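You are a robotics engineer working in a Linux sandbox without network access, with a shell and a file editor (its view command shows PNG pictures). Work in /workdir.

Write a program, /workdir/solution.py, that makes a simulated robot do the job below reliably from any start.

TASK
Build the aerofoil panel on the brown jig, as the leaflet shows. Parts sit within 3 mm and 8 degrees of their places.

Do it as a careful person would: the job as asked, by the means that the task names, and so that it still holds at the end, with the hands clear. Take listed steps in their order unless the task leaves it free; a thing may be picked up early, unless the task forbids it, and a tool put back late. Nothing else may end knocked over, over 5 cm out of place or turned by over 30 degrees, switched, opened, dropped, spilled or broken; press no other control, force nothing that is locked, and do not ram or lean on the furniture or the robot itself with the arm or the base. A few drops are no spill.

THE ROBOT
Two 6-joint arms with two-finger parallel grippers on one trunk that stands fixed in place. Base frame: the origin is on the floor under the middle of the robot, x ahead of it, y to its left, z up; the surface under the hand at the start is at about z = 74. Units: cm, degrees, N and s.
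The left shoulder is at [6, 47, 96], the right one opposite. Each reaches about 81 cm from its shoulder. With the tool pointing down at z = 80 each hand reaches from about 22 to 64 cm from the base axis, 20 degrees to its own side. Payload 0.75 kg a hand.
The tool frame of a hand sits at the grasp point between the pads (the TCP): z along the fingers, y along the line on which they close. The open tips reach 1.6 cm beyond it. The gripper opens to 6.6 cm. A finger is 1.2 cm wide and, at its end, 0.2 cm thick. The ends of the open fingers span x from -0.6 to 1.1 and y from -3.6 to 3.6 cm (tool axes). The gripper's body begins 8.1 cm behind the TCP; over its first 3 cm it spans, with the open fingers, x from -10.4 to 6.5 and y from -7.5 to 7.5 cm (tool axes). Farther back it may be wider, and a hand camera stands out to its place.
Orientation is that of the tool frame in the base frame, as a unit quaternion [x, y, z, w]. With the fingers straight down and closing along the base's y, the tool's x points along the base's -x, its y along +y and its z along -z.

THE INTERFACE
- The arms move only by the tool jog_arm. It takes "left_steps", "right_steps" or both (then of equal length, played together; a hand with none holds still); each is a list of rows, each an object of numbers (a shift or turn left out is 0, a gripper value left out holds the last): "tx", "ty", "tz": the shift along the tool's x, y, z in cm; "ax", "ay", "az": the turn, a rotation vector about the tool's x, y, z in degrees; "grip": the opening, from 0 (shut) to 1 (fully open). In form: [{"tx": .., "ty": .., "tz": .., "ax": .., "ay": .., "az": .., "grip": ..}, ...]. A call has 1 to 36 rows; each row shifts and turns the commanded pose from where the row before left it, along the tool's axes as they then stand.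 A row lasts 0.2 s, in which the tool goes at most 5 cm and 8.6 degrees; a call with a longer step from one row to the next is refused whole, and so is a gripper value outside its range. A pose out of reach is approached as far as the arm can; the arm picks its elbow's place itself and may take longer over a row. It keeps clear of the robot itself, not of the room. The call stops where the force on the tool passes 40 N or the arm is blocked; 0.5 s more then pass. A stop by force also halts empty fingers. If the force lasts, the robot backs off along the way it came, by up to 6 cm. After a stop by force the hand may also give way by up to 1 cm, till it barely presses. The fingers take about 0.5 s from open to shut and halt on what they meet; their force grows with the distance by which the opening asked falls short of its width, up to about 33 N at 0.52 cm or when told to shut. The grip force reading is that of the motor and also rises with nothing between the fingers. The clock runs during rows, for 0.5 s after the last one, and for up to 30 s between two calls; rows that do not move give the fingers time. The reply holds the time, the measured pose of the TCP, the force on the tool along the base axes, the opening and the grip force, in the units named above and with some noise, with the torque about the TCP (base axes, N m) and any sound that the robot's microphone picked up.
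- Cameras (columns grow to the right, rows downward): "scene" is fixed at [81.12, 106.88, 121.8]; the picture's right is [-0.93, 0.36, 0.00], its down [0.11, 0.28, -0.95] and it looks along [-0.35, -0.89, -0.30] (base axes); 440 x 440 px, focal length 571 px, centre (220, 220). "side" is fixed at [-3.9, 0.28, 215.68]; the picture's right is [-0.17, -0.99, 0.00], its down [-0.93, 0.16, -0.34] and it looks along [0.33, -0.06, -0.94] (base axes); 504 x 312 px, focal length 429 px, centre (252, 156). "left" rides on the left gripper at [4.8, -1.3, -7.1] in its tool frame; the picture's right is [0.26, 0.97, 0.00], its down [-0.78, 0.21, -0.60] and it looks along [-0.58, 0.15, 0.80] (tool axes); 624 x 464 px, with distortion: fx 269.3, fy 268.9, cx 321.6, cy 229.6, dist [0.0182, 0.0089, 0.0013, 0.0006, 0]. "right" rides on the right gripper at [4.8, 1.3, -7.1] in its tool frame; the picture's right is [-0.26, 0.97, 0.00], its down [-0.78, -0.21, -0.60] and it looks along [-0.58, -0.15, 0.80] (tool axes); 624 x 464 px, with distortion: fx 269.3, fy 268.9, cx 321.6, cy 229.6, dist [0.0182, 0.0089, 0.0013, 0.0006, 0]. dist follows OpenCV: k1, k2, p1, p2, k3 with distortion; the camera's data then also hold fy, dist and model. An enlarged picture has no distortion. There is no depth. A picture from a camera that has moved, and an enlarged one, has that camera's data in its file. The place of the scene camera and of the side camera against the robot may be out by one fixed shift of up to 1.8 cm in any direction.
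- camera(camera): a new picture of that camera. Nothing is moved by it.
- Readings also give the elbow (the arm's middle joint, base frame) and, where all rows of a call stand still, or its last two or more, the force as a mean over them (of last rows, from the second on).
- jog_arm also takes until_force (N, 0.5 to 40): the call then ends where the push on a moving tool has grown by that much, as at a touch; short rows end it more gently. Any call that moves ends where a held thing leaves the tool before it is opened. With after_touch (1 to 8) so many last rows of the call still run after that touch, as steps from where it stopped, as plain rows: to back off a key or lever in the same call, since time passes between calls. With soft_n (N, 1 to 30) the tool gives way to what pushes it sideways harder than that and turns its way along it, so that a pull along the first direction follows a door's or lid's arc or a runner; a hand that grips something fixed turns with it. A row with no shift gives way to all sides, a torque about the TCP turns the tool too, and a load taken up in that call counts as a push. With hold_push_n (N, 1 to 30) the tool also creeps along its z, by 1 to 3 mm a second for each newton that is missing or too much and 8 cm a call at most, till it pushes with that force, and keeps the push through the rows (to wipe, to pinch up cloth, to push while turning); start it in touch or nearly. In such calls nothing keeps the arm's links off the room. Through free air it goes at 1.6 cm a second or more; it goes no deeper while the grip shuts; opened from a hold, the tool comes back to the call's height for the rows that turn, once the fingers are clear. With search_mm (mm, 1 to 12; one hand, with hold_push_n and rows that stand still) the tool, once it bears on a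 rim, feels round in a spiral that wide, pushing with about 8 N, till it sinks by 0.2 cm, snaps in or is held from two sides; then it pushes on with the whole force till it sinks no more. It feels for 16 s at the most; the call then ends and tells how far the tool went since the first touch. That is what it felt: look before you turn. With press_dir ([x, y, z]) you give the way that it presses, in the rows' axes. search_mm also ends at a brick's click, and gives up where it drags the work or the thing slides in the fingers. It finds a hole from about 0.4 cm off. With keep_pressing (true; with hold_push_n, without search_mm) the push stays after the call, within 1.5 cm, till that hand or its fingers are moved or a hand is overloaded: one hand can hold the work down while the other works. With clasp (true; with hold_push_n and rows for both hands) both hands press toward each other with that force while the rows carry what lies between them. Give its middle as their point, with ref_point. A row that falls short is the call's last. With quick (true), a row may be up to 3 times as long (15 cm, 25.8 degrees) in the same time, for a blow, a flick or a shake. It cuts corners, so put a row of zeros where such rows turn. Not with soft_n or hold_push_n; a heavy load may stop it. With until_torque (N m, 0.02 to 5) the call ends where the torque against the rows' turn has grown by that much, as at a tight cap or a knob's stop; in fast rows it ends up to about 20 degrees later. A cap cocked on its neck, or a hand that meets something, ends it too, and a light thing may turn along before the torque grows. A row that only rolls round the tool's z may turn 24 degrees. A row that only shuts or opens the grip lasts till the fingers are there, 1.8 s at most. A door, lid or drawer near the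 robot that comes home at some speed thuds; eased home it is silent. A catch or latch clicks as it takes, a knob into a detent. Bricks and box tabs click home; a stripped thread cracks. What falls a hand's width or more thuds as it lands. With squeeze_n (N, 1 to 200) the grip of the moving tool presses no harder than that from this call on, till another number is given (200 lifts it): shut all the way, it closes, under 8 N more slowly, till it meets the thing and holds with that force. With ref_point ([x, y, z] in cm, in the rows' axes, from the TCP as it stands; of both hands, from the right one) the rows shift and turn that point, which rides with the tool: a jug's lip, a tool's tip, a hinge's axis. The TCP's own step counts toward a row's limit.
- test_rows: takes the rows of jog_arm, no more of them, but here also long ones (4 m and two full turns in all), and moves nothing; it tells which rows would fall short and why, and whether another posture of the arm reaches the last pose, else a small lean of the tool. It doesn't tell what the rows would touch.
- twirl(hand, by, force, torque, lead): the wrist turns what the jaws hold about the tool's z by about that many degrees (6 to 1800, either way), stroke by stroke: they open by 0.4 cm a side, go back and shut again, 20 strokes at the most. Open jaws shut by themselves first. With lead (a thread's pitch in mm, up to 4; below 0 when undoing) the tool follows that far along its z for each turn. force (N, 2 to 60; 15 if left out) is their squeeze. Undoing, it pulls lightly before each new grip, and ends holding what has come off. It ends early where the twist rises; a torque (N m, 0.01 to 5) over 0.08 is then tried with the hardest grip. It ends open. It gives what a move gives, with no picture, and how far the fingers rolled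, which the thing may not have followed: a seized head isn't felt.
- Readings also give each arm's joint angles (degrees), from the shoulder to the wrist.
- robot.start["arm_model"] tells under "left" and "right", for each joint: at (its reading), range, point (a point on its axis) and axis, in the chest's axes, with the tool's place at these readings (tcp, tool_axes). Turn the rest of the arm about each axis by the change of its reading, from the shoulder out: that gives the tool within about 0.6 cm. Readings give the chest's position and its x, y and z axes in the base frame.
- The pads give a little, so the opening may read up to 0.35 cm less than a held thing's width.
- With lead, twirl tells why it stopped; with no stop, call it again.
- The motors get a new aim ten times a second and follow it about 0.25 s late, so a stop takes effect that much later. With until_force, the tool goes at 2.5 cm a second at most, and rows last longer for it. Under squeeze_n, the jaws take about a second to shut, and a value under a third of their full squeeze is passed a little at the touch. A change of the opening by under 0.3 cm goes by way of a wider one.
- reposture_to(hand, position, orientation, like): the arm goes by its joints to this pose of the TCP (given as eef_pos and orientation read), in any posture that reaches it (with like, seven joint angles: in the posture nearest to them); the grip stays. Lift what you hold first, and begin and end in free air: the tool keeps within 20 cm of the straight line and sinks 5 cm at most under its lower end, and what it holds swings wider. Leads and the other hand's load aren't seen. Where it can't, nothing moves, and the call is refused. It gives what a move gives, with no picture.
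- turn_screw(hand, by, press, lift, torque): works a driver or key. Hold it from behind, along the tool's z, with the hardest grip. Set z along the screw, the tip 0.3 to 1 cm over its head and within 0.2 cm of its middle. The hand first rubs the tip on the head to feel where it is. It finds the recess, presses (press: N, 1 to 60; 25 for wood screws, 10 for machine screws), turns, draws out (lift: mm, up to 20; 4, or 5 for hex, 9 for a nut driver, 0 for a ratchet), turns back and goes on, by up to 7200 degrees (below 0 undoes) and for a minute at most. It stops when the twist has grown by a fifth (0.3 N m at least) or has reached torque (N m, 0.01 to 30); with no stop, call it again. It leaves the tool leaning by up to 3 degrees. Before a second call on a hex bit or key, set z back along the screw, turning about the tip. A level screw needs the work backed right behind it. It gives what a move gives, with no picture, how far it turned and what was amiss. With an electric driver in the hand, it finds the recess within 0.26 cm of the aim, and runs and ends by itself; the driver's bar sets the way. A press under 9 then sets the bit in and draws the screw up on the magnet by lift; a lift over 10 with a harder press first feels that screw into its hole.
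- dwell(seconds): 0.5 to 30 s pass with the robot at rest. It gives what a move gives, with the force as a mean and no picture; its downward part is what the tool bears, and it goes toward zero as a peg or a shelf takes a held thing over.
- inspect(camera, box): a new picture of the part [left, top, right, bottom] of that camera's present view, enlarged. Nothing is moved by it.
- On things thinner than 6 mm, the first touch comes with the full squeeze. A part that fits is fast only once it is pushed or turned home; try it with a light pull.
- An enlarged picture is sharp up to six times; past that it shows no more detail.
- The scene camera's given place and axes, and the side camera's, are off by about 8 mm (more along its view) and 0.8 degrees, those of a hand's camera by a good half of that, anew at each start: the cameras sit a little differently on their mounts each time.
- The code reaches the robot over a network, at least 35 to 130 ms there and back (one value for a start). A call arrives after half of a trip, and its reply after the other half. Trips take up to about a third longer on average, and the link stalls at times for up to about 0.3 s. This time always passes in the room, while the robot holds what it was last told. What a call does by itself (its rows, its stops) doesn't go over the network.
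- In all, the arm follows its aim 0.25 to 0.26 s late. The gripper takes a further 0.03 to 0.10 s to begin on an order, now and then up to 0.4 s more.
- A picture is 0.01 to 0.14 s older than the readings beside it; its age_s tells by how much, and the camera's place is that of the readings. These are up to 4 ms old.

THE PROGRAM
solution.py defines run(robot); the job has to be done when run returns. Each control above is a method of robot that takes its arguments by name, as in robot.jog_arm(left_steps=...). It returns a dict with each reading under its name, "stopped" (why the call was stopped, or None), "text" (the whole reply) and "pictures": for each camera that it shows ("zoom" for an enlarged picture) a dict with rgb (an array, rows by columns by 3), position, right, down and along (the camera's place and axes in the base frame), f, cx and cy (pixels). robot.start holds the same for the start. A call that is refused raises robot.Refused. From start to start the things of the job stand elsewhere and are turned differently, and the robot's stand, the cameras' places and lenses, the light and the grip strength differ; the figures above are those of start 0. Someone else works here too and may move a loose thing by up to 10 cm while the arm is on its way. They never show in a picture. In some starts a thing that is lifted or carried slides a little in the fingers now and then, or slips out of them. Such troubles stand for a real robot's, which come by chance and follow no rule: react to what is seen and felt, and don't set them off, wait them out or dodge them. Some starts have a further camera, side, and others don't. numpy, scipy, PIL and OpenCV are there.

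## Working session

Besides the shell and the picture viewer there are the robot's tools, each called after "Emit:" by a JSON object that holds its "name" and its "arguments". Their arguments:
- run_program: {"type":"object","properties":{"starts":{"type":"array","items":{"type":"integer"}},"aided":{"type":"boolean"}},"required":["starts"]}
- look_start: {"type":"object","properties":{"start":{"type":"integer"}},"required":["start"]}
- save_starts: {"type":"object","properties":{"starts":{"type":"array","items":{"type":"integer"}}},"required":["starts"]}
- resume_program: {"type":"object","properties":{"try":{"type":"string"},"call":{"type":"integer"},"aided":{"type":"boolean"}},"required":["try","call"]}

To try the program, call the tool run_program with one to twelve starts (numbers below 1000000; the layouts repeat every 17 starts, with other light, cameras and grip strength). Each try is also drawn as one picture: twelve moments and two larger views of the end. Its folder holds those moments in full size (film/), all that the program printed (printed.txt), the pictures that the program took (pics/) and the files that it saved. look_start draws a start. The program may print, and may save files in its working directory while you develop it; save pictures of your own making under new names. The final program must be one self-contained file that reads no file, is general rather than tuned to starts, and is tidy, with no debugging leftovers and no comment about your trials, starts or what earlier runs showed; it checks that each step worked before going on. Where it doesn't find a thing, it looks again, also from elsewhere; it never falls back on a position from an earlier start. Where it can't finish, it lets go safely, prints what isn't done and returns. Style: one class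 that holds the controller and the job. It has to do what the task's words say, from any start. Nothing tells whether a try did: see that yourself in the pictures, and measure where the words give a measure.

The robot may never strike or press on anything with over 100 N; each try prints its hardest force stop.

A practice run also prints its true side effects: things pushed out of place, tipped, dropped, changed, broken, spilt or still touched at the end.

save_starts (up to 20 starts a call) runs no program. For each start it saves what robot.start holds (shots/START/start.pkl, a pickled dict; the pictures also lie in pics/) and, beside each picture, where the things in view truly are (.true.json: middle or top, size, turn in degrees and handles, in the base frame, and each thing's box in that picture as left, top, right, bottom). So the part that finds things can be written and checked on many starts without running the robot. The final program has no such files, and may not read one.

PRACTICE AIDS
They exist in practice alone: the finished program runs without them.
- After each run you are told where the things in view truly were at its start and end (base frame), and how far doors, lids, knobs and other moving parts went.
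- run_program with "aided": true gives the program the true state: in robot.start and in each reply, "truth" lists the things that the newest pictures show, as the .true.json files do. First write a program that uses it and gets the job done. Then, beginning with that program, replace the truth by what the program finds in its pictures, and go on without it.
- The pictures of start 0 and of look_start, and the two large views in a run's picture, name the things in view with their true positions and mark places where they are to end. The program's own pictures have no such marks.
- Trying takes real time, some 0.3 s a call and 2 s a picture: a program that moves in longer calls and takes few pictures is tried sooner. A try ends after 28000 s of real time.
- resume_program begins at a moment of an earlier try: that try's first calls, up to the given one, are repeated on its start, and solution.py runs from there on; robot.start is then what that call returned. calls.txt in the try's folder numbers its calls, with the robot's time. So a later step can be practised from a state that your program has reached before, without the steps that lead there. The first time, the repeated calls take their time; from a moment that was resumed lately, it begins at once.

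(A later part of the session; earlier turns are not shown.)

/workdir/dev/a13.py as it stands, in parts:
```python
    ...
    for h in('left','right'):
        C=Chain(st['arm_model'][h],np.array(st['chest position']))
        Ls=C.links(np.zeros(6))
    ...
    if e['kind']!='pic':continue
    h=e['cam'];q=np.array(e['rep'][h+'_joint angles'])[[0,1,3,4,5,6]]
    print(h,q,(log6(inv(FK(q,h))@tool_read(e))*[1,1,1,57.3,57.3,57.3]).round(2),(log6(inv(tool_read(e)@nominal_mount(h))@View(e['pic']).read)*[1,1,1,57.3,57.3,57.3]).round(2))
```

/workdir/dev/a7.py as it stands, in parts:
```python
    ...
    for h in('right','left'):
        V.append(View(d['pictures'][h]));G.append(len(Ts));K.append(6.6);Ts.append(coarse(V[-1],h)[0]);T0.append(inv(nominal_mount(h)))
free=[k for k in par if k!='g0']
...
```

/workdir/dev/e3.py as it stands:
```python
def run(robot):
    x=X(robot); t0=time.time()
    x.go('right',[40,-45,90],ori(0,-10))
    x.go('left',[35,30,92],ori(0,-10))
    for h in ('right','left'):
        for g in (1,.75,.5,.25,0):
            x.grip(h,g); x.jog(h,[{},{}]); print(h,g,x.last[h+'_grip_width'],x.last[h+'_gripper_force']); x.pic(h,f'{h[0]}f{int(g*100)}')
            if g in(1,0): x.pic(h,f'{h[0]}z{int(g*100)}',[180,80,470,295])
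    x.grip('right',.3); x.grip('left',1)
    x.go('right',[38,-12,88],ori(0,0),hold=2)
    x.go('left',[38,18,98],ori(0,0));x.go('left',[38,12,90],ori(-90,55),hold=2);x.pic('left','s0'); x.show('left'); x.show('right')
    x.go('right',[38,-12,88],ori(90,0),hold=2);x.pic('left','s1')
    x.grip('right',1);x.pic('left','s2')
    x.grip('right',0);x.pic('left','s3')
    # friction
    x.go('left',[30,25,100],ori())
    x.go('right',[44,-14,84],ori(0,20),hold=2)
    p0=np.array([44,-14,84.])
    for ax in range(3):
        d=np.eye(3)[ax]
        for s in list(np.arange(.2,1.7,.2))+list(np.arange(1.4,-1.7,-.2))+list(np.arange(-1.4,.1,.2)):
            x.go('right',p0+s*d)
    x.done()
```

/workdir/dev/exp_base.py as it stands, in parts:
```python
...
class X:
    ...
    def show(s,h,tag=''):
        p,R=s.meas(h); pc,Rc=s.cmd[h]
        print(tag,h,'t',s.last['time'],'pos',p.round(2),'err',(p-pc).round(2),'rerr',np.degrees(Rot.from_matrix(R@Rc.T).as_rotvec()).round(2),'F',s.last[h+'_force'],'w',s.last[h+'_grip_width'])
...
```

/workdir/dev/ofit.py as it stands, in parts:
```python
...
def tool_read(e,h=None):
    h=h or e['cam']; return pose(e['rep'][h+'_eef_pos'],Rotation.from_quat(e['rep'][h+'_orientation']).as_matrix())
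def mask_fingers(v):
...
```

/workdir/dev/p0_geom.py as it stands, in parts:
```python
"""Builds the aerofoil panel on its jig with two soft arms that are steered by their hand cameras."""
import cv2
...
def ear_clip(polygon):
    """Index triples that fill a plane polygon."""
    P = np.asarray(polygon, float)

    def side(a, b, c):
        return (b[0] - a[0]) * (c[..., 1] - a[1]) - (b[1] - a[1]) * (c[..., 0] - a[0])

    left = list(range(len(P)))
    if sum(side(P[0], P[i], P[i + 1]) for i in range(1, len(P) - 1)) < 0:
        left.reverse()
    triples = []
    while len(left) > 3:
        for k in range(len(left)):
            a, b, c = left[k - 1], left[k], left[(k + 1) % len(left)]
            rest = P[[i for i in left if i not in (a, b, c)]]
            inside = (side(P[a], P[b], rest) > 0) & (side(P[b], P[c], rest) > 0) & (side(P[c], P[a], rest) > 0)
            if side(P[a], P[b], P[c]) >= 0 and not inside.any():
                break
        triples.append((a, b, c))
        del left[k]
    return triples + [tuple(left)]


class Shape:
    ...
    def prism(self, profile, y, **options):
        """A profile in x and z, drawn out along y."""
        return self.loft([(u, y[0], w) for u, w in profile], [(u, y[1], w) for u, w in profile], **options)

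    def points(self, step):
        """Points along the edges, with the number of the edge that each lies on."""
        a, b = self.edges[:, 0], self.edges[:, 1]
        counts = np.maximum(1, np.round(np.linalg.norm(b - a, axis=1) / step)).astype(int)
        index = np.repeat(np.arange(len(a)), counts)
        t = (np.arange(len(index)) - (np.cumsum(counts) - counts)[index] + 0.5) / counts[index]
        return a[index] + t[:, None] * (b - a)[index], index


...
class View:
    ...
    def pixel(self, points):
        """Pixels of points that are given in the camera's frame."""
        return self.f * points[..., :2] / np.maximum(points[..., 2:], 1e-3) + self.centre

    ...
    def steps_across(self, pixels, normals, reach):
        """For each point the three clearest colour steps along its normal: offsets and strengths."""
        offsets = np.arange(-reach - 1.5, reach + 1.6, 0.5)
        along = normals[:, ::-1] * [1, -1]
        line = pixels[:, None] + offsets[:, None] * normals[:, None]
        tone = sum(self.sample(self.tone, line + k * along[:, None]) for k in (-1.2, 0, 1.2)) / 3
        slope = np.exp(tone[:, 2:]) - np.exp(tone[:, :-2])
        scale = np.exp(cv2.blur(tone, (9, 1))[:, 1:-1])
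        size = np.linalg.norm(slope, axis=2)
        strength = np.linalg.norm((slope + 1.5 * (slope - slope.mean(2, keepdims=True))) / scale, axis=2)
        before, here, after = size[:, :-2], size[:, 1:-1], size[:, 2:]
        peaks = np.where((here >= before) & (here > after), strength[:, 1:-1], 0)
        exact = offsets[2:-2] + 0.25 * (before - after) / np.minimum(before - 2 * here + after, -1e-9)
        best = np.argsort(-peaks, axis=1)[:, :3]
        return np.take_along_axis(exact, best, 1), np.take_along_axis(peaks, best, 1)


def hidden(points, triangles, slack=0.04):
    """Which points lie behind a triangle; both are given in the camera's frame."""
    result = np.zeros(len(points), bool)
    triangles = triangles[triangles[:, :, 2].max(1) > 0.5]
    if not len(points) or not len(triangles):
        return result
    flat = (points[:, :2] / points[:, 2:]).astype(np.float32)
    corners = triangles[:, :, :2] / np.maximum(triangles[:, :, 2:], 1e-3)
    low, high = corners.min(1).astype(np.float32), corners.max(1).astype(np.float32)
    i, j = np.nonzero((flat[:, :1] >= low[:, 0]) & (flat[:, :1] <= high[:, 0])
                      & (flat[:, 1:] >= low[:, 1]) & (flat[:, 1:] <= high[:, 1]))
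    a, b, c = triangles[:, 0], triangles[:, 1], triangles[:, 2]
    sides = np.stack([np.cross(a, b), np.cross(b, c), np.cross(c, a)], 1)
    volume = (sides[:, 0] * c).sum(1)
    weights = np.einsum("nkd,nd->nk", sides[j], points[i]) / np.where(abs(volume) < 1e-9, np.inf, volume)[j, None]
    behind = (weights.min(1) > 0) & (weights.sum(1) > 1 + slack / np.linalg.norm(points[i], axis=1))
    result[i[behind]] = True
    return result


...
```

```bash
mkdir -p /workdir/src /workdir/dev/old; cd /workdir/src; cat > a_geom.py <<'E'
"""Builds the aerofoil panel on its jig with two soft arms that are steered by their hand cameras."""
import cv2
import numpy as np
from scipy.spatial import ConvexHull
from scipy.spatial.transform import Rotation


# ---------------------------------------------------------------- poses (4 x 4 matrices, cm and degrees)

def pose(p=(0, 0, 0), R=None):
    p, R = np.asarray(p, float), np.eye(3) if R is None else np.asarray(R)
    T = np.zeros(np.broadcast_shapes(p.shape[:-1], R.shape[:-2]) + (4, 4))
    T[..., :3, :3], T[..., :3, 3], T[..., 3, 3] = R, p, 1
    return T


def shift(x=0.0, y=0.0, z=0.0):
    return pose(np.stack(np.broadcast_arrays(x, y, z), -1))


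def spin(axis, degrees):
    i, j = {"x": (1, 2), "y": (2, 0), "z": (0, 1)}[axis]
    c, s = np.cos(np.radians(degrees)), np.sin(np.radians(degrees))
    T = np.tile(np.eye(4), np.shape(c) + (1, 1))
    T[..., i, i], T[..., i, j], T[..., j, i], T[..., j, j] = c, -s, s, c
    return T


def inv(T):
    R = np.swapaxes(T[..., :3, :3], -1, -2)
    return pose(-(R @ T[..., :3, 3:])[..., 0], R)


def exp6(v):
    """The pose of a shift and a rotation vector."""
    v = np.array(v, float)
    return pose(v[..., :3], Rotation.from_rotvec(v[..., 3:], degrees=True).as_matrix())


def log6(T):
    return np.concatenate([T[..., :3, 3], Rotation.from_matrix(T[..., :3, :3].copy()).as_rotvec(degrees=True)], -1)


def adjoint(T):
    """Turns a small motion in the frame T into the same motion in the frame that T is given in."""
    R = T[:3, :3]
    return np.block([[R, np.radians(np.cross(T[:3, 3], R.T).T)], [np.zeros((3, 3)), R]])


def carry(T, points):
    return np.asarray(points, float) @ np.swapaxes(T[..., :3, :3], -1, -2) + (T[..., None, :3, 3] if T.ndim > 2 else T[:3, 3])


def unit(v):
    v = np.asarray(v, float)
    return v / np.maximum(np.linalg.norm(v, axis=-1, keepdims=True), 1e-12)


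def apart(A, B):
    """Distance and angle between two poses."""
    v = log6(inv(A) @ B)
    return np.linalg.norm(v[..., :3], axis=-1), np.linalg.norm(v[..., 3:], axis=-1)


def heading(T):
    return np.degrees(np.arctan2(T[..., 1, 0], T[..., 0, 0]))


def wrap(degrees):
    return (degrees + 180.0) % 360.0 - 180.0


def doubt(*sigmas):
    """A covariance from six standard deviations, or from one for the shifts and one for the turns."""
    return np.diag(np.repeat(sigmas, 6 // len(sigmas)) ** 2.0)


def grid(*axes):
    return [a.ravel() for a in np.meshgrid(*axes, indexing="ij")]


def pointing(yaw=0.0, ahead=0.0, aside=0.0):
    """The tool pointing down and closing along y, then leant toward +x and +y, then turned about z."""
    return spin("z", yaw) @ spin("x", aside) @ spin("y", 180 - np.asarray(ahead, float))


# ---------------------------------------------------------------- shapes

def ear_clip(polygon):
    """Index triples that fill a plane polygon."""
    P = np.asarray(polygon, float)

    def side(a, b, c):
        return (b[0] - a[0]) * (c[..., 1] - a[1]) - (b[1] - a[1]) * (c[..., 0] - a[0])

    left = list(range(len(P)))
    if sum(side(P[0], P[i], P[i + 1]) for i in range(1, len(P) - 1)) < 0:
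        left.reverse()
    triples = []
    while len(left) > 3:
        for k in range(len(left)):
            a, b, c = left[k - 1], left[k], left[(k + 1) % len(left)]
            rest = P[[i for i in left if i not in (a, b, c)]]
            inside = (side(P[a], P[b], rest) > 0) & (side(P[b], P[c], rest) > 0) & (side(P[c], P[a], rest) > 0)
            if side(P[a], P[b], P[c]) >= 0 and not inside.any():
                break
        triples.append((a, b, c))
        del left[k]
    return triples + [tuple(left)]


class Shape:
    """A rigid form: triangles that hide things, edges that a picture can show, and convex solids to keep off."""

    def __init__(self):
        self.triangles = np.zeros((0, 3, 3))
        self.edges = np.zeros((0, 4, 3))      # two ends and the normals of the two faces
        self.sharp = np.zeros(0, bool)        # the others show only as an outline
        self.solids = []                      # corners and face planes

    def add_edges(self, rows, sharp):
        self.edges = np.concatenate([self.edges, rows])
        self.sharp = np.r_[self.sharp, np.broadcast_to(sharp, len(rows))]

    def add_face(self, ring):
        normal = np.cross(ring, np.roll(ring, -1, 0)).sum(0)
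        flat = np.delete(ring, np.argmax(abs(normal)), 1)
        self.triangles = np.concatenate([self.triangles, ring[np.array(ear_clip(flat))]])

    def add_solid(self, corners):
        hull = ConvexHull(corners)
        self.solids.append((hull.points[hull.vertices], np.unique(hull.equations.round(4), axis=0)))

    def loft(self, a, b, caps=(True, True), rims=(True, True), hollow=False, seams=True, solid=True):
        """The body between two rings of points, or the hole between them. A "foot" rim stands on something."""
        a, b = np.asarray(a, float), np.asarray(b, float)
        axis = unit(np.cross(a, np.roll(a, -1, 0)).sum(0))
        if axis @ (b.mean(0) - a.mean(0)) < 0:
            a, b, axis = a[::-1], b[::-1], -axis
        a2, b2 = np.roll(a, -1, 0), np.roll(b, -1, 0)
        walls = unit(np.cross(b2 - a, b - a2)) * (-1 if hollow else 1)
        before = np.roll(walls, 1, 0)
        self.triangles = np.concatenate([self.triangles, np.stack([a, a2, b2], 1), np.stack([a, b2, b], 1)])
        if seams:
            self.add_edges(np.stack([a, b, before, walls], 1), (before * walls).sum(1) < 0.85)
        for ring, following, normal, cap, rim in ((a, a2, -axis, caps[0], rims[0]), (b, b2, axis, caps[1], rims[1])):
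            if rim:
                other = walls if rim == "foot" else np.broadcast_to(normal, walls.shape)
                self.add_edges(np.stack([ring, following, walls, other], 1), True)
            if cap:
                self.add_face(ring)
        if solid and not hollow:
            self.add_solid(np.r_[a, b])
        return self

    def box(self, x, y, z, standing=False, **options):
        return self.loft(rectangle(x, y, z[0]), rectangle(x, y, z[1]), rims=("foot" if standing else True, True), **options)

    def prism(self, profile, y, **options):
        """A profile in x and z, drawn out along y."""
        return self.loft([(u, y[0], w) for u, w in profile], [(u, y[1], w) for u, w in profile], **options)

    def corners(self):
        return np.concatenate([corners for corners, _ in self.solids])

    def points(self, step):
        """Points along the edges, with the number of the edge that each lies on."""
        a, b = self.edges[:, 0], self.edges[:, 1]
        counts = np.maximum(1, np.round(np.linalg.norm(b - a, axis=1) / step)).astype(int)
        index = np.repeat(np.arange(len(a)), counts)
        t = (np.arange(len(index)) - (np.cumsum(counts) - counts)[index] + 0.5) / counts[index]
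        return a[index] + t[:, None] * (b - a)[index], index

    def gap(self, points, far):
        """How near points come to the solids (below 0: inside), up to far."""
        result = np.full(len(points), float(far))
        for corners, planes in self.solids:
            near = np.nonzero(((points > corners.min(0) - far) & (points < corners.max(0) + far)).all(1))[0]
            if len(near):
                result[near] = np.minimum(result[near], (points[near] @ planes[:, :3].T + planes[:, 3]).max(1))
        return result


def rectangle(x, y, z):
    return [(x[0], y[0], z), (x[1], y[0], z), (x[1], y[1], z), (x[0], y[1], z)]


def circle(u, v, radius, n=16):
    t = np.arange(n) * 2 * np.pi / n
    return np.c_[u + radius * np.cos(t), v + radius * np.sin(t)]


def level(ring, z):
    return [(u, v, z) for u, v in ring]


def span(middle, half):
    return middle - half, middle + half


def hidden(points, triangles, slack=0.04):
    """Which points lie behind a triangle; both are given in a camera's frame."""
    result = np.zeros(len(points), bool)
    triangles = triangles[triangles[:, :, 2].max(1) > 0.5]
    if not len(points) or not len(triangles):
        return result
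    flat = (points[:, :2] / points[:, 2:]).astype(np.float32)
    corners = (triangles[:, :, :2] / np.maximum(triangles[:, :, 2:], 1e-3)).astype(np.float32)
    low, high = corners.min(1), corners.max(1)
    near = ((low <= flat.max(0)) & (high >= flat.min(0))).all(1)
    triangles, low, high = triangles[near], low[near], high[near]
    i, j = np.nonzero((flat[:, :1] >= low[:, 0]) & (flat[:, :1] <= high[:, 0])
                      & (flat[:, 1:] >= low[:, 1]) & (flat[:, 1:] <= high[:, 1]))
    a, b, c = triangles[:, 0], triangles[:, 1], triangles[:, 2]
    sides = np.stack([np.cross(a, b), np.cross(b, c), np.cross(c, a)], 1)
    volume = (sides[:, 0] * c).sum(1)
    weights = np.einsum("nkd,nd->nk", sides[j], points[i]) / np.where(abs(volume) < 1e-9, np.inf, volume)[j, None]
    behind = (weights.min(1) > 0) & (weights.sum(1) > 1 + slack / np.linalg.norm(points[i], axis=1))
    result[i[behind]] = True
    return result
E
cat > b_view.py <<'E'


# ---------------------------------------------------------------- pictures

class View:
    """One picture without distortion. Its camera's place in the room and what screens the view are set by its taker."""

    maps = {}

    def __init__(self, picture):
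        self.f, self.centre = float(picture["f"]), np.array([picture["cx"], picture["cy"]]) - 0.5
        axes = np.c_[picture["right"], picture["down"], picture["along"]]
        self.camera = pose(picture["position"], Rotation.from_matrix(axes).as_matrix())
        self.rgb = picture["rgb"].astype(np.float32)
        self.height, self.width = self.rgb.shape[:2]
        self.valid = np.ones((self.height, self.width), np.uint8)
        if "dist" in picture:
            key = (self.f, picture["fy"], *self.centre, *picture["dist"])
            if key not in View.maps:
                K = np.array([[self.f, 0, self.centre[0]], [0, picture["fy"], self.centre[1]], [0, 0, 1]])
                ideal = K.copy()
                ideal[1, 1] = self.f
                View.maps[key] = cv2.initUndistortRectifyMap(
                    K, np.array(picture["dist"], float), None, ideal, (self.width, self.height), cv2.CV_32FC1)
            self.rgb = np.maximum(cv2.remap(self.rgb, *View.maps[key], cv2.INTER_CUBIC, borderMode=cv2.BORDER_REPLICATE), 0)
            self.valid = cv2.remap(self.valid, *View.maps[key], cv2.INTER_NEAREST)
        self.valid = cv2.erode(self.valid, np.ones((7, 7), np.uint8), borderValue=0)
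        self.tone = cv2.GaussianBlur(self.rgb, (0, 0), 0.6) + 25.0
        self.zoom = 1.0

    def pixel(self, points):
        """Pixels of points that are given in the camera's frame."""
        return self.f * points[..., :2] / np.maximum(points[..., 2:], 1e-3) + self.centre

    def project(self, points):
        return self.pixel(carry(inv(self.camera), points))

    def ground(self, pixels, z):
        """Where the rays of pixels meet a level plane."""
        flat = (np.asarray(pixels, float) - self.centre) / self.f
        rays = np.concatenate([flat, np.ones(flat.shape[:-1] + (1,))], -1) @ self.camera[:3, :3].T
        return self.camera[:3, 3] + rays * (z - self.camera[2, 3]) / np.minimum(rays[..., 2:], -1e-3)

    def inside(self, pixels):
        u, v = np.moveaxis(np.round(np.clip(pixels, -1, 9999)).astype(int), -1, 0)
        ok = (u >= 0) & (v >= 0) & (u < self.width) & (v < self.height)
        ok[ok] = self.valid[v[ok], u[ok]] > 0
        return ok

    @staticmethod
    def sample(image, pixels):
        pixels = np.clip(pixels, -9, 9999).astype(np.float32)
        flat = pixels.reshape(len(pixels), -1, 2)
        values = cv2.remap(image, flat[..., 0], flat[..., 1], cv2.INTER_LINEAR, borderMode=cv2.BORDER_REPLICATE)
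        return values.reshape(pixels.shape[:-1] + image.shape[2:])

    def edges(self, shape, place, screens, spacing=3.0):
        """Points on the edges of a shape that the camera sees, and their normals in the picture.

        The shape's place and the other triangles that may hide it are given in the camera's frame."""
        depth = max(6.0, np.linalg.norm(carry(place, shape.edges[:, 0]), axis=1).mean())
        points, index = shape.points(spacing * np.sqrt(self.zoom) * depth / self.f)
        edges = shape.edges[index]
        toward = unit(inv(place)[:3, 3] - points)
        facing = np.stack([(edges[:, 2] * toward).sum(1), (edges[:, 3] * toward).sum(1)], 1)
        keep = (facing.max(1) > 0.03) & (shape.sharp[index] | (facing.min(1) <= 0.03))
        seen = carry(place, points)
        keep &= (seen[:, 2] > 2) & self.inside(self.pixel(seen))
        keep[keep] = ~hidden(seen[keep], np.concatenate([screens, carry(place, shape.triangles)]))
        tangent = self.pixel(carry(place, points + 0.01 * unit(edges[:, 1] - edges[:, 0]))) - self.pixel(seen)
        keep &= np.linalg.norm(tangent, axis=1) * seen[:, 2] / self.f > 0.002
        return points[keep], unit(tangent[keep])[:, ::-1] * [1, -1]

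    def steps_across(self, pixels, normals, reach):
        """For each point the three clearest colour steps along its normal: offsets and strengths."""
        offsets = np.arange(-reach - 1.5, reach + 1.6, 0.5)
        along = normals[:, ::-1] * [1, -1]
        line = pixels[:, None] + offsets[:, None] * normals[:, None]
        tone = sum(self.sample(self.tone, line + k * along[:, None]) for k in (-1.2, 0, 1.2)) / 3
        slope = tone[:, 2:] - tone[:, :-2]
        size = np.linalg.norm(slope, axis=2)
        slope = slope / cv2.blur(tone, (9, 1))[:, 1:-1]
        strength = np.linalg.norm(slope + 1.5 * (slope - slope.mean(2, keepdims=True)), axis=2)
        before, here, after = size[:, :-2], size[:, 1:-1], size[:, 2:]
        peaks = np.where((here >= before) & (here > after), strength[:, 1:-1], 0)
        exact = offsets[2:-2] + 0.25 * (before - after) / np.minimum(before - 2 * here + after, -1e-9)
        best = np.argsort(-peaks, axis=1)[:, :3]
        return np.take_along_axis(exact, best, 1), np.take_along_axis(peaks, best, 1)

    def fit(self, shape, expected, spread, screens, reaches=(4, 2), start=None):
        """Lays a shape's edges on those of the picture. Its place is in the camera's frame, its spread in its own.

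        Gives the place, its covariance, and the share and the number of the edge points that were found."""
        prior, scale = np.linalg.inv(spread), self.zoom ** 0.7
        place = expected if start is None else start
        for reach in reaches:
            points, normals = self.edges(shape, place, screens)
            if len(points) < 8:
                return expected, spread, 0.0, 0
            seen = carry(place, points)
            offsets, strengths = self.steps_across(self.pixel(seen), normals, reach * scale)
            clarity = np.clip((strengths - 0.035) / 0.1, 0, 1)
            slope = np.c_[normals, -(normals * seen[:, :2]).sum(1) / seen[:, 2]] * (self.f / seen[:, 2:]) @ place[:3, :3]
            J = np.c_[slope, np.radians(np.cross(points, slope))] / scale
            x, gone, rows = np.zeros(6), log6(inv(expected) @ place), np.arange(len(points))
            for k in range(9):
                misses = offsets / scale - (J @ x)[:, None]
                weights = clarity * np.exp(-(misses / max(0.7, 1.2 * reach * 0.75 ** k)) ** 2)
                best = weights.argmax(1)
                miss, weight = misses[rows, best], weights[rows, best] / 0.5
                H = prior + J.T @ (J * weight[:, None])
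                x += np.linalg.solve(H, J.T @ (weight * miss) - prior @ (gone + x))
            place = place @ exp6(x)
        found = ((abs(misses) < 0.9) & (strengths > 0.05)).any(1)
        return place, np.linalg.inv(H), found.mean(), int(found.sum())

    def scores(self, points, normals, places, width):
        """How clear a step there is, about width pixels wide, under edge points at each of many places."""
        smooth = np.log(cv2.GaussianBlur(self.tone, (0, 0), 0.6 * width))
        smooth += 1.5 * (smooth - smooth.mean(2, keepdims=True))
        result = []
        for batch in np.array_split(places, len(places) // 2000 + 1):
            pixels = self.pixel(carry(batch, points))
            step = self.sample(smooth, pixels + width * normals) - self.sample(smooth, pixels - width * normals)
            result.append((np.tanh(np.linalg.norm(step, axis=2) / 0.5) * self.inside(pixels)).mean(1))
        return np.concatenate(result)
E
cat > c_arm.py <<'E'


# ---------------------------------------------------------------- the arms

class Arm:
    """The geometry of one arm (waist, shoulder, elbow, forearm roll, wrist pitch, tool roll) and what is known of it."""

    USED = [0, 1, 3, 4, 5, 6]

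    def __init__(self, name, start):
        model = start["arm_model"][name]
        at, point, axis = (np.array(model[key])[self.USED] for key in ("at", "point", "axis"))
        self.name, self.side = name, np.sign(point[1, 1])
        self.signs = np.array([np.sign(axis[0, 2]), 1, 1] * 2)[[0, 1, 2, 3, 4, 0]]
        self.limits = np.sort(np.array(model["range"])[self.USED] * self.signs[:, None], axis=1)
        self.shoulder = point[1] + start["chest position"]
        self.upper = carry(inv(spin("z", at[0] * self.signs[0]) @ spin("y", at[1])), point[2] - point[1]) * [1, 0, 1]
        self.forearm = np.linalg.norm(point[4] - point[2])
        self.hand = np.linalg.norm(model["tcp"] - point[4])
        self.errors = np.zeros(15)      # of the joints' zeros, the hand's seat and the shoulder's place
        self.trim = np.eye(4)           # what the last picture added to these, valid near where it was taken
        self.held = None
        self.update(start)
        self.aim = self.q.copy()
        self.mount = inv(self.forward(self.q)) @ View(start["pictures"][name]).camera

    def elbow(self, q):
        return shift(*self.shoulder) @ spin("z", q[..., 0]) @ spin("y", q[..., 1]) @ shift(*self.upper)

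    def forward(self, q):
        """The tool's pose as the motors read it."""
        wrist = self.elbow(q) @ spin("y", q[..., 2]) @ shift(z=self.forearm)
        return wrist @ spin("z", q[..., 3]) @ spin("y", q[..., 4]) @ spin("z", q[..., 5]) @ shift(z=self.hand)

    def inverse(self, T):
        """Joint angles for poses, elbow up and wrist bent down; not a number where they are out of reach."""
        x, y, z = np.moveaxis(T[..., :3, 3] - self.hand * T[..., :3, 2] - self.shoulder, -1, 0)
        upper, crank = np.linalg.norm(self.upper), np.arctan2(self.upper[0], self.upper[2])
        cosine = (x * x + y * y + z * z - upper ** 2 - self.forearm ** 2) / (2 * upper * self.forearm)
        bend = np.arccos(np.where(abs(cosine) < 1, cosine, np.nan))
        slope = np.arctan2(np.hypot(x, y), z) - np.arctan2(self.forearm * np.sin(bend), upper + self.forearm * np.cos(bend))
        q = np.degrees([np.arctan2(y, x), slope - crank, bend + crank])
        R = inv(spin("z", q[0]) @ spin("y", q[1] + q[2])) @ T
        wrist = np.degrees([np.arctan2(R[..., 1, 2], R[..., 0, 2]), np.arccos(np.clip(R[..., 2, 2], -1, 1)),
                            np.arctan2(R[..., 2, 1], -R[..., 2, 0])])
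        return np.moveaxis(np.concatenate([q, wrist]), 0, -1)

    def update(self, reply):
        """Takes the readings, each of them rounded, together to find the joint angles."""
        read = {key[len(self.name) + 1:]: np.array(value) for key, value in reply.items() if key.startswith(self.name + "_")}
        q = read["joint angles"][self.USED] * self.signs + np.r_[np.zeros((1, 6)), np.eye(6) * 0.1]
        tool = pose(read["eef_pos"], Rotation.from_quat(read["orientation"]).as_matrix())
        misses = np.c_[log6(inv(tool) @ self.forward(q)) / np.repeat([0.012, 0.04], 3),
                       (self.elbow(q)[:, :3, 3] - read["elbow"]) / 0.012, (q - q[0]) / 0.035]
        self.q = q[0] - 0.1 * np.linalg.lstsq((misses[1:] - misses[0]).T, misses[0], rcond=None)[0]
        self.width, self.force = float(read["grip_width"]), read["force"]

    def calibrated(self, q, errors):
        return pose(errors[..., 12:]) @ self.forward(q + errors[..., :6]) @ exp6(errors[..., 6:12])

    def tool(self, q=None):
        """Where the fingers truly are at these joint readings."""
        return self.trim @ self.calibrated(self.q if q is None else q, self.errors)

    def joints(self, tool):
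        """The joint readings at which the fingers truly are at this pose."""
        return self.inverse(pose(-self.errors[12:]) @ inv(self.trim) @ tool @ inv(exp6(self.errors[6:12]))) - self.errors[:6]

    def room(self, q):
        """By how many degrees a posture stays inside the joints' ranges, short of a straight elbow or wrist."""
        low, high = self.limits[:, 0].copy(), self.limits[:, 1].copy()
        low[2:5], high[3] = (28, -115, 10), 115
        return np.nan_to_num(np.minimum(q - low, high - q).min(-1), nan=-99.0)
E
cat > d_shapes.py <<'E'


# ---------------------------------------------------------------- the things (x along the chord, y along the span)

TABLE = 74.0
BOARD = 1.85                                  # the jig's thickness; its origin is the middle of its top
STATIONS = np.array([-16.2, -11.5, -6.9, -2.3, 2.3, 6.9, 11.5, 16.2])
TABS = (-5.4, 5.2)


def fingers(width):
    """The ends of the two fingers in the tool's frame; the picture shows only their outline."""
    shape = Shape()
    for s in (-1, 1):
        shape.loft(rectangle((-0.26, 0.74), (s * width / 2, s * (width / 2 + 0.18)), 1.62),
                   rectangle((-1.73, 1.58), (s * (width / 2 + 0.41), s * (width / 2 + 1.97)), -2.5), rims=(True, False))
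    shape.sharp[:] = False
    return shape


def finger_screens(width):
    shape = Shape()
    for s in (-1, 1):
        shape.loft(rectangle((-0.3, 0.8), (s * (width / 2 - 0.05), s * (width / 2 + 0.24)), 1.68),
                   rectangle((-3.7, 2.8), (s * (width / 2 + 0.7), s * (width / 2 + 3.9)), -7.0), solid=False)
    return shape.triangles


def jig():
    shape = Shape().box(span(0, 9.47), span(0, 18.96), (-BOARD, 0), True, caps=(False, False))
    for y in STATIONS:
        half = 0.34 if abs(y) > 16 else 0.24
        for x in TABS:
            shape.loft(rectangle(span(x, 0.75), span(y, half), -0.19), rectangle(span(x, 0.84), span(y, half + 0.09), 0),
                       caps=(False, False), rims=("foot", True), hollow=True, seams=False)
    shape.prism([(-8.5, 0), (-7.53, 0), (-8.11, 0.38), (-8.58, 0.38)], span(0, 16.5))
    for x in (-2.2, 1.8):
        shape.box(span(x, 0.15), span(0, 1.2), (0, 0.46), True)
    for end in (-1, 1):
        for s in (-1, 1):
            shape.loft(rectangle((-3.28 + s * 0.425, -3.28 + s), (end * 16.68, end * 18.3), 0),
                       rectangle((-3.28 + s * 0.6, -3.28 + s), (end * 16.68, end * 18.3), 0.71), rims=("foot", True))
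        shape.loft(rectangle(span(-3.28, 0.44), (end * 17.65, end * 18.4), 0),
                   rectangle(span(-3.28, 0.44), (end * 17.8, end * 18.4), 0.71), rims=("foot", True))
    return shape
E
cd ../dev; python - <<'E'
import pickle,time
exec(''.join(open(f'../src/{n}.py').read() for n in('a_geom','b_view','c_arm','d_shapes')))
np.set_printoptions(precision=3,suppress=True,linewidth=200)
st=pickle.load(open('../shots/3/start.pkl','rb'))
for h in('left','right'):
    A=Arm(h,st);print(A.signs,A.limits.T,A.upper,A.forearm,A.hand,A.q,A.inverse(A.forward(A.q)),A.room(A.q),'\n',A.mount)
t=time.time();[A.update(st) for _ in range(100)];print((time.time()-t)*10,'ms')
T=exp6([1,2,3,20,30,10]);v=np.array([.01,.02,-.01,.03,.01,.02]);print(log6(T@exp6(v)@inv(T))*100,adjoint(T)@v*100)
print(pointing(0,20,10))
E
```

```text
[-1.  1.  1. -1.  1. -1.] [[-175. -104.    2. -175. -105. -175.]
 [ 175.   70.  178.  175.  126.  175.]] [ 5.955  0.    30.001] 30.00232324337567 19.975179598691973 [-54.485  29.396  54.804   0.029  97.117 -54.386] [-54.485  29.396  54.804   0.029  97.117 -54.386] 26.804056482979817 
 [[ 0.255 -0.776 -0.577  4.809]
 [ 0.967  0.204  0.153 -1.357]
 [-0.001 -0.597  0.802 -7.088]
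 [ 0.     0.     0.     1.   ]]
[1. 1. 1. 1. 1. 1.] [[-175. -104.    2. -175. -105. -175.]
 [ 175.   70.  178.  175.  126.  175.]] [ 5.955  0.    30.001] 30.005559484868797 19.973287160605285 [39.299  2.463 92.262  0.016 86.284 39.193] [39.299  2.463 92.262  0.016 86.284 39.193] 39.7158807294138 
 [[-0.257 -0.776 -0.576  4.782]
 [ 0.966 -0.206 -0.153  1.255]
 [-0.    -0.596  0.803 -7.044]
 [ 0.     0.     0.     1.   ]]
0.2896571159362793 ms
[ 0.151  2.558 -0.632  3.518  1.117  0.613] [ 0.151  2.558 -0.632  3.518  1.117  0.613]
[[-0.94   0.     0.342  0.   ]
 [ 0.059  0.985  0.163  0.   ]
 [-0.337  0.174 -0.925  0.   ]
 [ 0.     0.     0.     1.   ]]
```

```bash
cd /workdir/src; cat > e_core.py <<'E'


class Thing:
    def __init__(self, kind, shape, place):
        self.kind, self.shape, self.place = kind, shape, place


class Failed(Exception):
    """A step did not work."""


class PanelBuilder:
    def __init__(self, robot):
        self.robot = robot
        self.right, self.left = self.arms = Arm("right", robot.start), Arm("left", robot.start)
        self.jig = Thing("jig", jig(), None)
        self.things = []
        per_arm = [2.0] * 6 + [0.12] * 3 + [0.4] * 3 + [0.1] * 3
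        self.covariance = np.diag(np.array(per_arm * 2 + [5.0, 5.0, 5.0]) ** 2)

    # ------------------------------------------------------------ calls

    def call(self, name, **arguments):
        reply = getattr(self.robot, name)(**arguments)
        for arm in self.arms:
            arm.update(reply)
        return reply

    def drive(self, arm, aims, rest=0, width=None, **options):
        """Leads an arm's aim through joint postures, a row for each, and rests for some rows."""
        tools = arm.forward(np.r_[[arm.aim], np.reshape(aims, (-1, 6)), np.zeros((0, 6))])
        steps = np.r_[log6(inv(tools[:-1]) @ tools[1:]) if len(aims) else np.zeros((0, 6)), np.zeros((rest, 6))]
        rows = [dict(zip(("tx", "ty", "tz", "ax", "ay", "az"), map(float, step))) for step in steps]
        if width is not None:
            rows[0]["grip"] = float(np.clip(width / 6.6, 0, 1))
        for first in range(0, len(rows), 36):
            reply = self.call("jog_arm", **{arm.name + "_steps": rows[first:first + 36]}, **options)
            if reply["stopped"]:
                arm.aim = arm.q + self.sag(arm, arm.q)
                raise Failed(f"the {arm.name} arm was stopped: {reply['stopped']}")
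        if len(aims):
            arm.aim = np.array(aims[-1])
        return reply

    def sag(self, arm, q):
        return np.array([0, -0.6, 0, 0, 0, 0.0])

    @staticmethod
    def spaced(arm, corners, step=3.0, turn=6.0):
        """Postures along straight lines in the joints, close enough together to be rows."""
        path = []
        for a, b in zip(corners[:-1], corners[1:]):
            tools = arm.forward(np.linspace(a, b, 11))
            distance, angle = apart(tools[:-1], tools[1:])
            count = int(np.ceil(max(10 * distance.max() / step, 10 * angle.max() / turn, abs(b - a).max() / 8, 1e-3)))
            path.extend(np.linspace(a, b, count + 1)[1:])
        return np.array(path)

    def move(self, arm, goal, rest=2, **options):
        q = arm.joints(goal)
        if arm.room(q) < -3:
            raise Failed(f"out of reach {q}")
        self.drive(arm, self.spaced(arm, [arm.aim, q + self.sag(arm, q)]), rest, **options)

    def grip(self, arm, width):
        self.drive(arm, [], 1, width)

    # ------------------------------------------------------------ looking

    def look(self, arm, box=None):
        if box is None:
            picture = self.call("camera", camera=arm.name)["pictures"][arm.name]
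        else:
            picture = self.call("inspect", camera=arm.name, box=[int(b) for b in box])["pictures"]["zoom"]
        view = View(picture)
        view.arm, view.q = arm, arm.q.copy()
        view.camera = arm.tool() @ arm.mount
        view.fingers = carry(inv(arm.mount), finger_screens(arm.width))
        view.zoom = view.f / arm.lens.f
        return view

    def screens(self, view, but=None):
        return np.concatenate([view.fingers] + [carry(inv(view.camera) @ thing.place, thing.shape.triangles)
                                                for thing in self.things if thing is not but])

    def seat_camera(self, arm, view):
        """Finds the camera's true place on the hand from the outline of the open fingers."""
        shape, expected, nothing = fingers(arm.width), inv(arm.mount), np.zeros((0, 3, 3))
        across = np.arange(-1.1, 1.11, 0.07)
        places = expected @ shift(*grid(across, across, np.arange(-1, 1.01, 0.2)))
        start = places[view.scores(*view.edges(shape, expected, nothing, 6), places, 2).argmax()]
        place, _, share, _ = view.fit(shape, expected, doubt(0.5, 0.3), nothing, (5, 3, 2), start)
        if share > 0.6:
            arm.mount = inv(place)
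        return share > 0.6

    def calibrate(self, view, start=None):
        """Finds the jig in a picture and learns from it how the arm differs from its readings."""
        arm, first = view.arm, 15 * self.arms.index(view.arm)
        nudges = np.r_[np.zeros((1, 18)), np.eye(18) * 0.01]
        cameras = arm.calibrated(view.q, arm.errors + nudges[:, :15]) @ arm.mount
        places = inv(cameras) @ self.jig.place @ shift(nudges[:, 15], nudges[:, 16]) @ spin("z", nudges[:, 17])
        expected, J = places[0], np.zeros((6, 33))
        J[:, np.r_[first:first + 15, 30:33]] = log6(inv(expected) @ places[1:]).T / 0.01
        A = adjoint(inv(expected))
        spread = J @ self.covariance @ J.T + A @ doubt(0.04, 0.08) @ A.T
        place, left_over, share, count = view.fit(self.jig.shape, expected, spread, self.screens(view, self.jig), (5, 3, 2), start)
        view.share = share, count, log6(inv(place @ inv(expected)))
        if share < 0.45 or count < 40:
            return False
        gain = self.covariance @ J.T @ np.linalg.inv(spread)
        change = gain @ log6(inv(expected) @ place)
        self.covariance = self.covariance - gain @ (spread - left_over) @ gain.T
        for k, each in enumerate(self.arms):
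            each.errors = each.errors + change[15 * k:15 * k + 15]
        self.jig.place = self.jig.place @ shift(*change[30:32]) @ spin("z", change[32])
        view.camera = self.jig.place @ inv(place)
        arm.trim = view.camera @ inv(arm.calibrated(view.q, arm.errors) @ arm.mount)
        return True

    def from_above(self, view, z, x=(20, 85), y=(-70, 50), step=0.1):
        """The picture laid out on a level plane: colours, which cells the camera sees, and their places."""
        cells = np.stack(np.meshgrid(np.arange(*x, step), np.arange(*y, step), [z], indexing="ij"), -1)[:, :, 0]
        seen = carry(inv(view.camera), cells)
        pixels = view.pixel(seen)
        free = view.valid.copy()
        for triangle in view.pixel(view.fingers):
            cv2.fillConvexPoly(free, np.clip(triangle, -3000, 3000).astype(np.int32), 0)
        return np.log(view.sample(view.tone, pixels)), (view.sample(free, pixels) > 0) & view.inside(pixels) & (seen[..., 2] > 2), cells

    def find_jig(self, view):
        """The brown board's rough place in the room, and the jig's place in the camera's frame if its slots show."""
        colour, seen, cells = self.from_above(view, TABLE + BOARD)
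        red, green, blue = np.moveaxis(colour - colour.mean(2, keepdims=True), 2, 0)
        brown = (seen & (red - blue > 0.35) & (red - green < 0.5) & (red - green > 0.05)).astype(np.uint8)
        brown = cv2.morphologyEx(brown, cv2.MORPH_CLOSE, np.ones((9, 9), np.uint8))
        brown = cv2.morphologyEx(brown, cv2.MORPH_OPEN, np.ones((35, 35), np.uint8))
        outlines = cv2.findContours(brown, cv2.RETR_EXTERNAL, cv2.CHAIN_APPROX_SIMPLE)[0]
        if not outlines:
            return None, None
        outline = max(outlines, key=cv2.contourArea)
        corners = cells[0, 0, :2] + 0.1 * cv2.boxPoints(cv2.minAreaRect(outline))[:, ::-1]
        short = min(corners[1] - corners[0], corners[2] - corners[1], key=np.linalg.norm)
        rough = shift(*corners.mean(0), TABLE + BOARD) @ spin("z", np.degrees(np.arctan(short[1] / short[0])))
        board = cv2.erode(cv2.fillConvexPoly(0 * brown, cv2.convexHull(outline), 1), np.ones((15, 15), np.uint8))
        dark = cv2.morphologyEx(colour[..., 0], cv2.MORPH_BLACKHAT, np.ones((15, 15), np.uint8)) > 0.35
        _, _, stats, middles = cv2.connectedComponentsWithStats((dark & seen).astype(np.uint8) & board)
        spots = np.array([(*(cells[0, 0, :2] + 0.1 * middle[::-1]), TABLE + BOARD)
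                          for middle, stat in zip(middles[1:], stats[1:]) if 25 < stat[4] < 200]).reshape(-1, 3)
        slots = np.array([(x, y, 0) for x in TABS for y in STATIONS])
        if len(spots) < 10 or cv2.contourArea(outline) < 55000:
            return rough, None
        nearest = np.linalg.norm(carry(rough, slots)[:, None] - spots, axis=2).argmin(1)
        flat = (view.project(spots[nearest]) - view.centre) / view.f
        agree = cv2.findHomography(slots[:, :2], flat, cv2.RANSAC, 2.5 / view.f)[1].ravel() > 0
        if agree.sum() < 10:
            return rough, None
        guess = inv(view.camera) @ rough
        _, turn, move = cv2.solvePnP(slots[agree], flat[agree], np.eye(3), None, cv2.Rodrigues(guess[:3, :3])[0],
                                     guess[:3, 3:].copy(), True)
        return rough, pose(move.ravel(), cv2.Rodrigues(turn)[0])
E
cd ../dev; cat > b1.py <<'E'
import pickle,time
exec(''.join(open(f'../src/{n}.py').read() for n in('a_geom','b_view','c_arm','d_shapes','e_core')))
np.set_printoptions(precision=3,suppress=True,linewidth=200)
class R:
    def __init__(s,st): s.start=st
    def camera(s,camera): return s.start
for s in range(17):
    st=pickle.load(open(f'../shots/{s}/start.pkl','rb'));B=PanelBuilder(R(st))
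    for arm in B.arms:
        arm.lens=View(st['pictures'][arm.name]);m=arm.mount;t=time.time()
        ok=B.seat_camera(arm,arm.lens);t1=time.time();v=B.look(arm);r,p=B.find_jig(v)
        print(s,arm.name,ok,log6(inv(m)@arm.mount),None if r is None else log6(r),p is not None,round(t1-t,2),round(time.time()-t1,2))
E
python b1.py
```

```text
0 right True [-0.107  0.255  0.349 -0.352 -0.292  0.327] [48.793 -9.835 75.85   0.     0.     1.42 ] False 0.11 0.17
0 left True [ 0.287  0.001 -0.224  0.4    0.367  0.508] [50.804  2.485 75.85   0.     0.    88.091] False 0.1 0.1
1 right True [-0.103  0.077  0.136 -0.358 -0.304  0.498] [ 51.862 -15.797  75.85    0.      0.    -17.819] False 0.11 0.1
1 left True [-0.376  0.325  0.406 -0.109  0.345 -0.016] [51.1   5.8  75.85  0.    0.   90.  ] False 0.1 0.1
2 right True [-0.17  -0.013  0.344  0.007 -0.09   0.192] [ 63.262 -12.532  75.85    0.      0.      2.564] False 0.1 0.12
2 left True [-0.213  0.293 -0.725 -0.125  0.335 -0.333] [61.2   3.8  75.85  0.    0.   90.  ] False 0.1 0.11
3 right True [ 0.463  0.187  0.166 -0.373 -0.131  0.342] [ 54.35 -19.7   75.85   0.     0.    90.  ] False 0.11 0.1
3 left True [-0.5   -0.474  0.701 -0.173  0.543 -0.39 ] [55.647  4.589 75.85   0.     0.     4.086] False 0.12 0.1
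4 right True [ 0.234 -0.037 -0.035  0.15   0.009 -0.152] [ 50.386 -13.174  75.85    0.      0.     -2.121] False 0.11 0.1
4 left True [ 0.256 -0.592 -0.233 -0.093  0.166  0.176] [49.45  1.3  75.85  0.    0.   90.  ] False 0.11 0.14
5 right True [-0.082 -0.011 -0.732 -0.094 -0.324 -0.199] [ 51.454 -21.336  75.85    0.      0.     89.449] False 0.11 0.1
5 left True [-0.177 -0.195  0.039  0.437  0.063  0.108] [ 45.15 -10.45  75.85   0.     0.     0.  ] False 0.1 0.1
6 right True [ 0.119  0.078  0.012 -0.187 -0.363  0.155] [50.416 -8.576 75.85   0.     0.    -1.24 ] False 0.1 0.09
6 left True [-0.037 -0.275 -0.563  0.076  0.04  -0.253] [48.8    3.232 75.85   0.     0.    -0.521] False 0.11 0.09
7 right True [ 0.364  0.139 -0.589 -0.36   0.296  0.059] [ 55.65 -23.2   75.85   0.     0.    90.  ] False 0.1 0.11
7 left True [ 0.514 -0.061  0.654 -0.129  0.064  0.124] [56.743 -3.353 75.85   0.     0.    85.914] False 0.11 0.13
8 right True [ 0.176  0.328  0.026  0.175 -0.035 -0.302] [ 54.78  -18.584  75.85    0.      0.      2.217] False 0.11 0.1
8 left True [-0.244  0.207  0.101  0.084  0.271  0.464] [53.8  -0.6  75.85  0.    0.   90.  ] False 0.11 0.1
9 right True [ 0.517  0.284 -0.788 -0.022 -0.595 -0.306] [ 46.8  -15.7   75.85   0.     0.     0.  ] False 0.11 0.14
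9 left True [ 0.194 -0.518 -0.317 -0.402 -0.063 -0.111] [51.874 -0.994 75.85   0.     0.    89.47 ] False 0.1 0.1
10 right True [ 0.042  0.113 -0.065  0.028  0.03   0.197] [ 52.   -19.7   75.85   0.     0.   -90.  ] False 0.11 0.1
10 left True [-0.252 -0.148  1.014  0.133  0.598 -0.156] [52.249  3.506 75.85   0.     0.    88.586] False 0.11 0.1
11 right True [ 0.021 -0.144  1.184 -0.304 -0.395 -0.359] [50.065 -8.726 75.85   0.     0.     5.894] False 0.09 0.09
11 left True [-0.384 -0.022  0.524 -0.543  0.025 -0.015] [48.4   3.95 75.85  0.    0.   90.  ] False 0.1 0.1
12 right True [ 0.444  0.63  -0.226  0.29  -0.462 -0.068] [ 48.734 -19.735  75.85    0.      0.     87.955] False 0.11 0.1
12 left True [-0.309  0.214  0.218  0.397  0.114  0.071] [51.15  4.35 75.85  0.    0.   90.  ] False 0.1 0.1
13 right True [ 0.    -0.099 -0.124  0.142 -0.266  0.44 ] [48.68  -6.12  75.85   0.     0.    -1.302] False 0.11 0.1
13 left True [-0.154 -0.29   0.158 -0.354  0.121  0.269] [48.2   5.35 75.85  0.    0.   90.  ] False 0.11 0.1
14 right True [ 0.111 -0.222 -0.221  0.02   0.053 -0.095] [ 51.574 -14.349  75.85    0.      0.     -1.685] False 0.12 0.09
14 left True [-0.302 -0.25   0.255  0.019  0.104 -0.278] [52.3   0.7  75.85  0.    0.   90.  ] False 0.15 0.13
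15 right True [ 0.014 -0.573 -0.967  0.206  0.008 -0.034] [ 60.275 -19.821  75.85    0.      0.    -87.709] False 0.12 0.1
15 left True [-0.341 -0.306 -0.126  0.273  0.044 -0.033] [59.65  6.55 75.85  0.    0.   90.  ] False 0.1 0.1
16 right True [-0.063  0.158  0.16  -0.008 -0.207 -0.105] [ 50.148 -19.042  75.85    0.      0.     -2.386] False 0.1 0.08
16 left True [-0.856 -0.073 -0.945 -0.663 -0.028  0.38 ] [50.7   1.05 75.85  0.    0.   90.  ] False 0.1 0.08<string>:608: RuntimeWarning: divide by zero encountered in scalar divide
```

```bash
cd /workdir/src; python - <<'E'
s=open('a_geom.py').read()
s=s.replace('''# ---------------------------------------------------------------- shapes
''','''def leaning(yaw, lean, toward):
    """The tool pointing down and turned about z, then leant toward a heading."""
    return spin("z", toward) @ spin("y", -lean) @ pointing(yaw - toward)


# ---------------------------------------------------------------- shapes
''')
open('a_geom.py','w').write(s)
s=open('e_core.py').read()
s=s.replace("np.arange(-1.1, 1.11, 0.07)","np.arange(-1.4, 1.41, 0.07)").replace("np.arange(-1, 1.01, 0.2)","np.arange(-1.6, 1.61, 0.2)")
s=s.replace("np.degrees(np.arctan(short[1] / short[0]))","wrap(2 * np.degrees(np.arctan2(short[1], short[0]))) / 2")
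s+='''
    def viewpoint(self, arm, target, yaw, distance, lean=0, toward=None):
        """A pose, as upright as the arm's reach allows, from which the camera sees a point past the fingers."""
        if toward is None:
            toward = np.degrees(np.arctan2(*(target - arm.shoulder)[1::-1]))
        ahead = arm.mount[:3, 3] * [1, 0, 1] + distance * unit([-0.22, 0, 1])
        poses = pose(target) @ leaning(yaw, np.arange(lean, 56, 5), toward) @ pose(-ahead)
        good = np.nonzero(arm.room(arm.joints(poses)) > 4)[0]
        return poses[good[0]] if len(good) else None

    def get_bearings(self):
        """Finds the jig and calibrates both arms on it."""
        for arm in self.arms:
            arm.lens = View(self.robot.start["pictures"][arm.name])
            self.seat_camera(arm, arm.lens)
        guesses = [self.find_jig(self.look(arm))[0] for arm in self.arms]
        middle = np.mean([guess[:3, 3] for guess in guesses if guess is not None], 0)
        for arm in self.arms:
            self.move(self.left if arm is self.right else self.right, shift(34, -36 * arm.side, 104) @ pointing())
            for _ in range(4):
                self.move(arm, self.viewpoint(arm, middle, 0, 38))
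                view = self.look(arm)
                rough, start = self.find_jig(view)
                if start is not None:
                    self.jig.place = rough if self.jig.place is None else self.jig.place
                    if self.calibrate(view, start):
                        break
                middle = rough[:3, 3]
            else:
                raise Failed("jig")
            if self.jig not in self.things:
                self.things.append(self.jig)
            for y, yaw, distance, lean, toward in ((6, 0, 26, 0, None), (12, 0, 18, 0, None), (8, 0, 20, 25, 0), (8, 40, 20, 0, None),
                                                   (4, 80, 20, 25, 90), (4, 130, 20, 20, None), (8, 180, 18, 35, 0), (2, 180, 15, 40, 0)):
                toward = None if toward is None else -arm.side * toward
                goal = self.viewpoint(arm, carry(self.jig.place, (0, y * arm.side, 0)), -arm.side * yaw, distance, lean, toward)
                if goal is not None:
                    arm.trim = np.eye(4)
                    self.move(arm, goal)
                    self.calibrate(self.look(arm))
'''
open('e_core.py','w').write(s)
E
cat > y_debug.py <<'E'


import pickle, time, os, sys, traceback
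from PIL import Image
np.set_printoptions(precision=2, suppress=True, linewidth=200)


def overlay(view, items, screens=None, scale=1):
    im = cv2.resize(np.clip(view.rgb, 0, 255).astype(np.uint8), None, fx=scale, fy=scale, interpolation=cv2.INTER_CUBIC)
    for k, (shape, place) in enumerate(items):
        scr = np.concatenate([view.fingers] + [carry(T, s.triangles) for s, T in items if T is not place]) if screens is None else screens
        P, _ = view.edges(shape, place, scr, 2.5 / scale)
        for u in (view.pixel(carry(place, P)) + .5) * scale - .5:
            im[int(round(u[1])), int(round(u[0]))] = [(0, 255, 0), (255, 0, 255), (0, 255, 255), (255, 255, 0)][k % 4]
    return im


class Recorder:
    def __init__(self, robot):
        self.robot, self.start, self.n, self.pictures = robot, robot.start, 0, []
    def __getattr__(self, name):
        if name.startswith('__') or name == 'robot':
            raise AttributeError(name)
        f = getattr(self.robot, name)
        if not callable(f) or isinstance(f, type):
            return f
        def g(**k):
            self.n += 1
            self.last = f(**k)
            return self.last
        return g
E
cat > x1.py <<'E'


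class Exp(PanelBuilder):
    log = []
    shots = {}
    def drive(self, arm, aims, rest=0, width=None, **o):
        q0, a0 = arm.q.copy(), arm.aim.copy()
        r = super().drive(arm, aims, rest, width, **o)
        self.log.append(dict(arm=arm.name, tag=getattr(self, 'tag', ''), q0=q0, a0=a0, q=arm.q.copy(), aim=arm.aim.copy(), force=arm.force, t=r['time'], n=len(aims), rest=rest))
        return r
    def calibrate(self, view, start=None):
        ok = super().calibrate(view, start)
        print('cal', view.arm.name, ok, view.share, view.arm.errors, log6(self.jig.place)[[0, 1, 5]])
        Image.fromarray(overlay(view, [(self.jig.shape, inv(view.camera) @ self.jig.place)])).save(f'c{self.robot.n:03d}.png')
        return ok
    def shot(self, arm, name, P=None, half=None):
        box = None
        if P is not None:
            u, v = arm.lens.pixel(carry(inv(arm.tool() @ arm.mount), P))
            u = np.clip(u, half, 624 - half); v = np.clip(v, half * .74, 464 - half * .74)
            box = [u - half, v - half * .74, u + half, v + half * .74]
        view = self.look(arm, box)
        pic = list(self.robot.last['pictures'].values())[0]
        self.shots[name] = dict(pic=pic, camera=view.camera, fingers=view.fingers, zoom=view.zoom, tools={a.name: a.tool() for a in self.arms}, widths={a.name: a.width for a in self.arms}, arm=arm.name, jig=self.jig.place)
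        Image.fromarray(pic['rgb']).save(name + '.png')
        return view
E
cat > x2.py <<'E'


def run(robot):
    B = Exp(Recorder(robot)); R, L = B.arms
    try:
        B.tag = 'still'
        for arm in B.arms:
            for _ in range(2):
                B.drive(arm, [], 3); print(arm.name, arm.aim - arm.q)
        B.tag = 'tour'
        B.get_bearings()
        L.trim = R.trim = np.eye(4)
        B.move(L, shift(34, 36, 104) @ pointing())
        rng = np.random.default_rng(0)
        base = shift(50, -10, 84) @ pointing(180, 35)
        B.move(R, base)
        q0 = R.joints(base); print(q0)
        for mode in ('plain', 'dither', 'dwell', 'long'):
            for k in range(14):
                B.tag = mode
                goal = R.joints(exp6(rng.normal(size=6) * [.3, .3, .3, 0, 0, 0]) @ base @ exp6(rng.normal(size=6) * [0, 0, 0, .6, .6, .6]))
                aim = goal + B.sag(R, goal)
                if mode == 'plain':
                    B.drive(R, [aim], 2)
                elif mode == 'dither':
                    amp = np.array([.5, .9, .6, .9, .7, .9])
                    B.drive(R, [aim + amp * s * (-1) ** i for i, s in enumerate(np.linspace(1.3, 0, 12))], 2)
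                elif mode == 'dwell':
                    B.drive(R, [aim], 2)
                    B.tag = 'dwell2'
                    B.drive(R, [], 15)
                elif mode == 'long':
                    up = R.joints(shift(z=2) @ R.tool(goal)) + B.sag(R, goal)
                    B.drive(R, np.r_[[up, up], np.linspace(up, aim, 6)], 2)
    except Exception:
        traceback.print_exc(file=sys.stdout)
    pickle.dump((B.log, B.shots), open('log.pkl', 'wb'))
E
cat > ../mk.sh <<'E'
#!/bin/sh
cd /workdir/src; cat a_geom.py b_view.py c_arm.py d_shapes.py e_core.py "$@" > ../solution.py; python -m py_compile ../solution.py
E
chmod +x ../mk.sh; ../mk.sh y_debug.py x1.py x2.py
```

```text
(no output)
```

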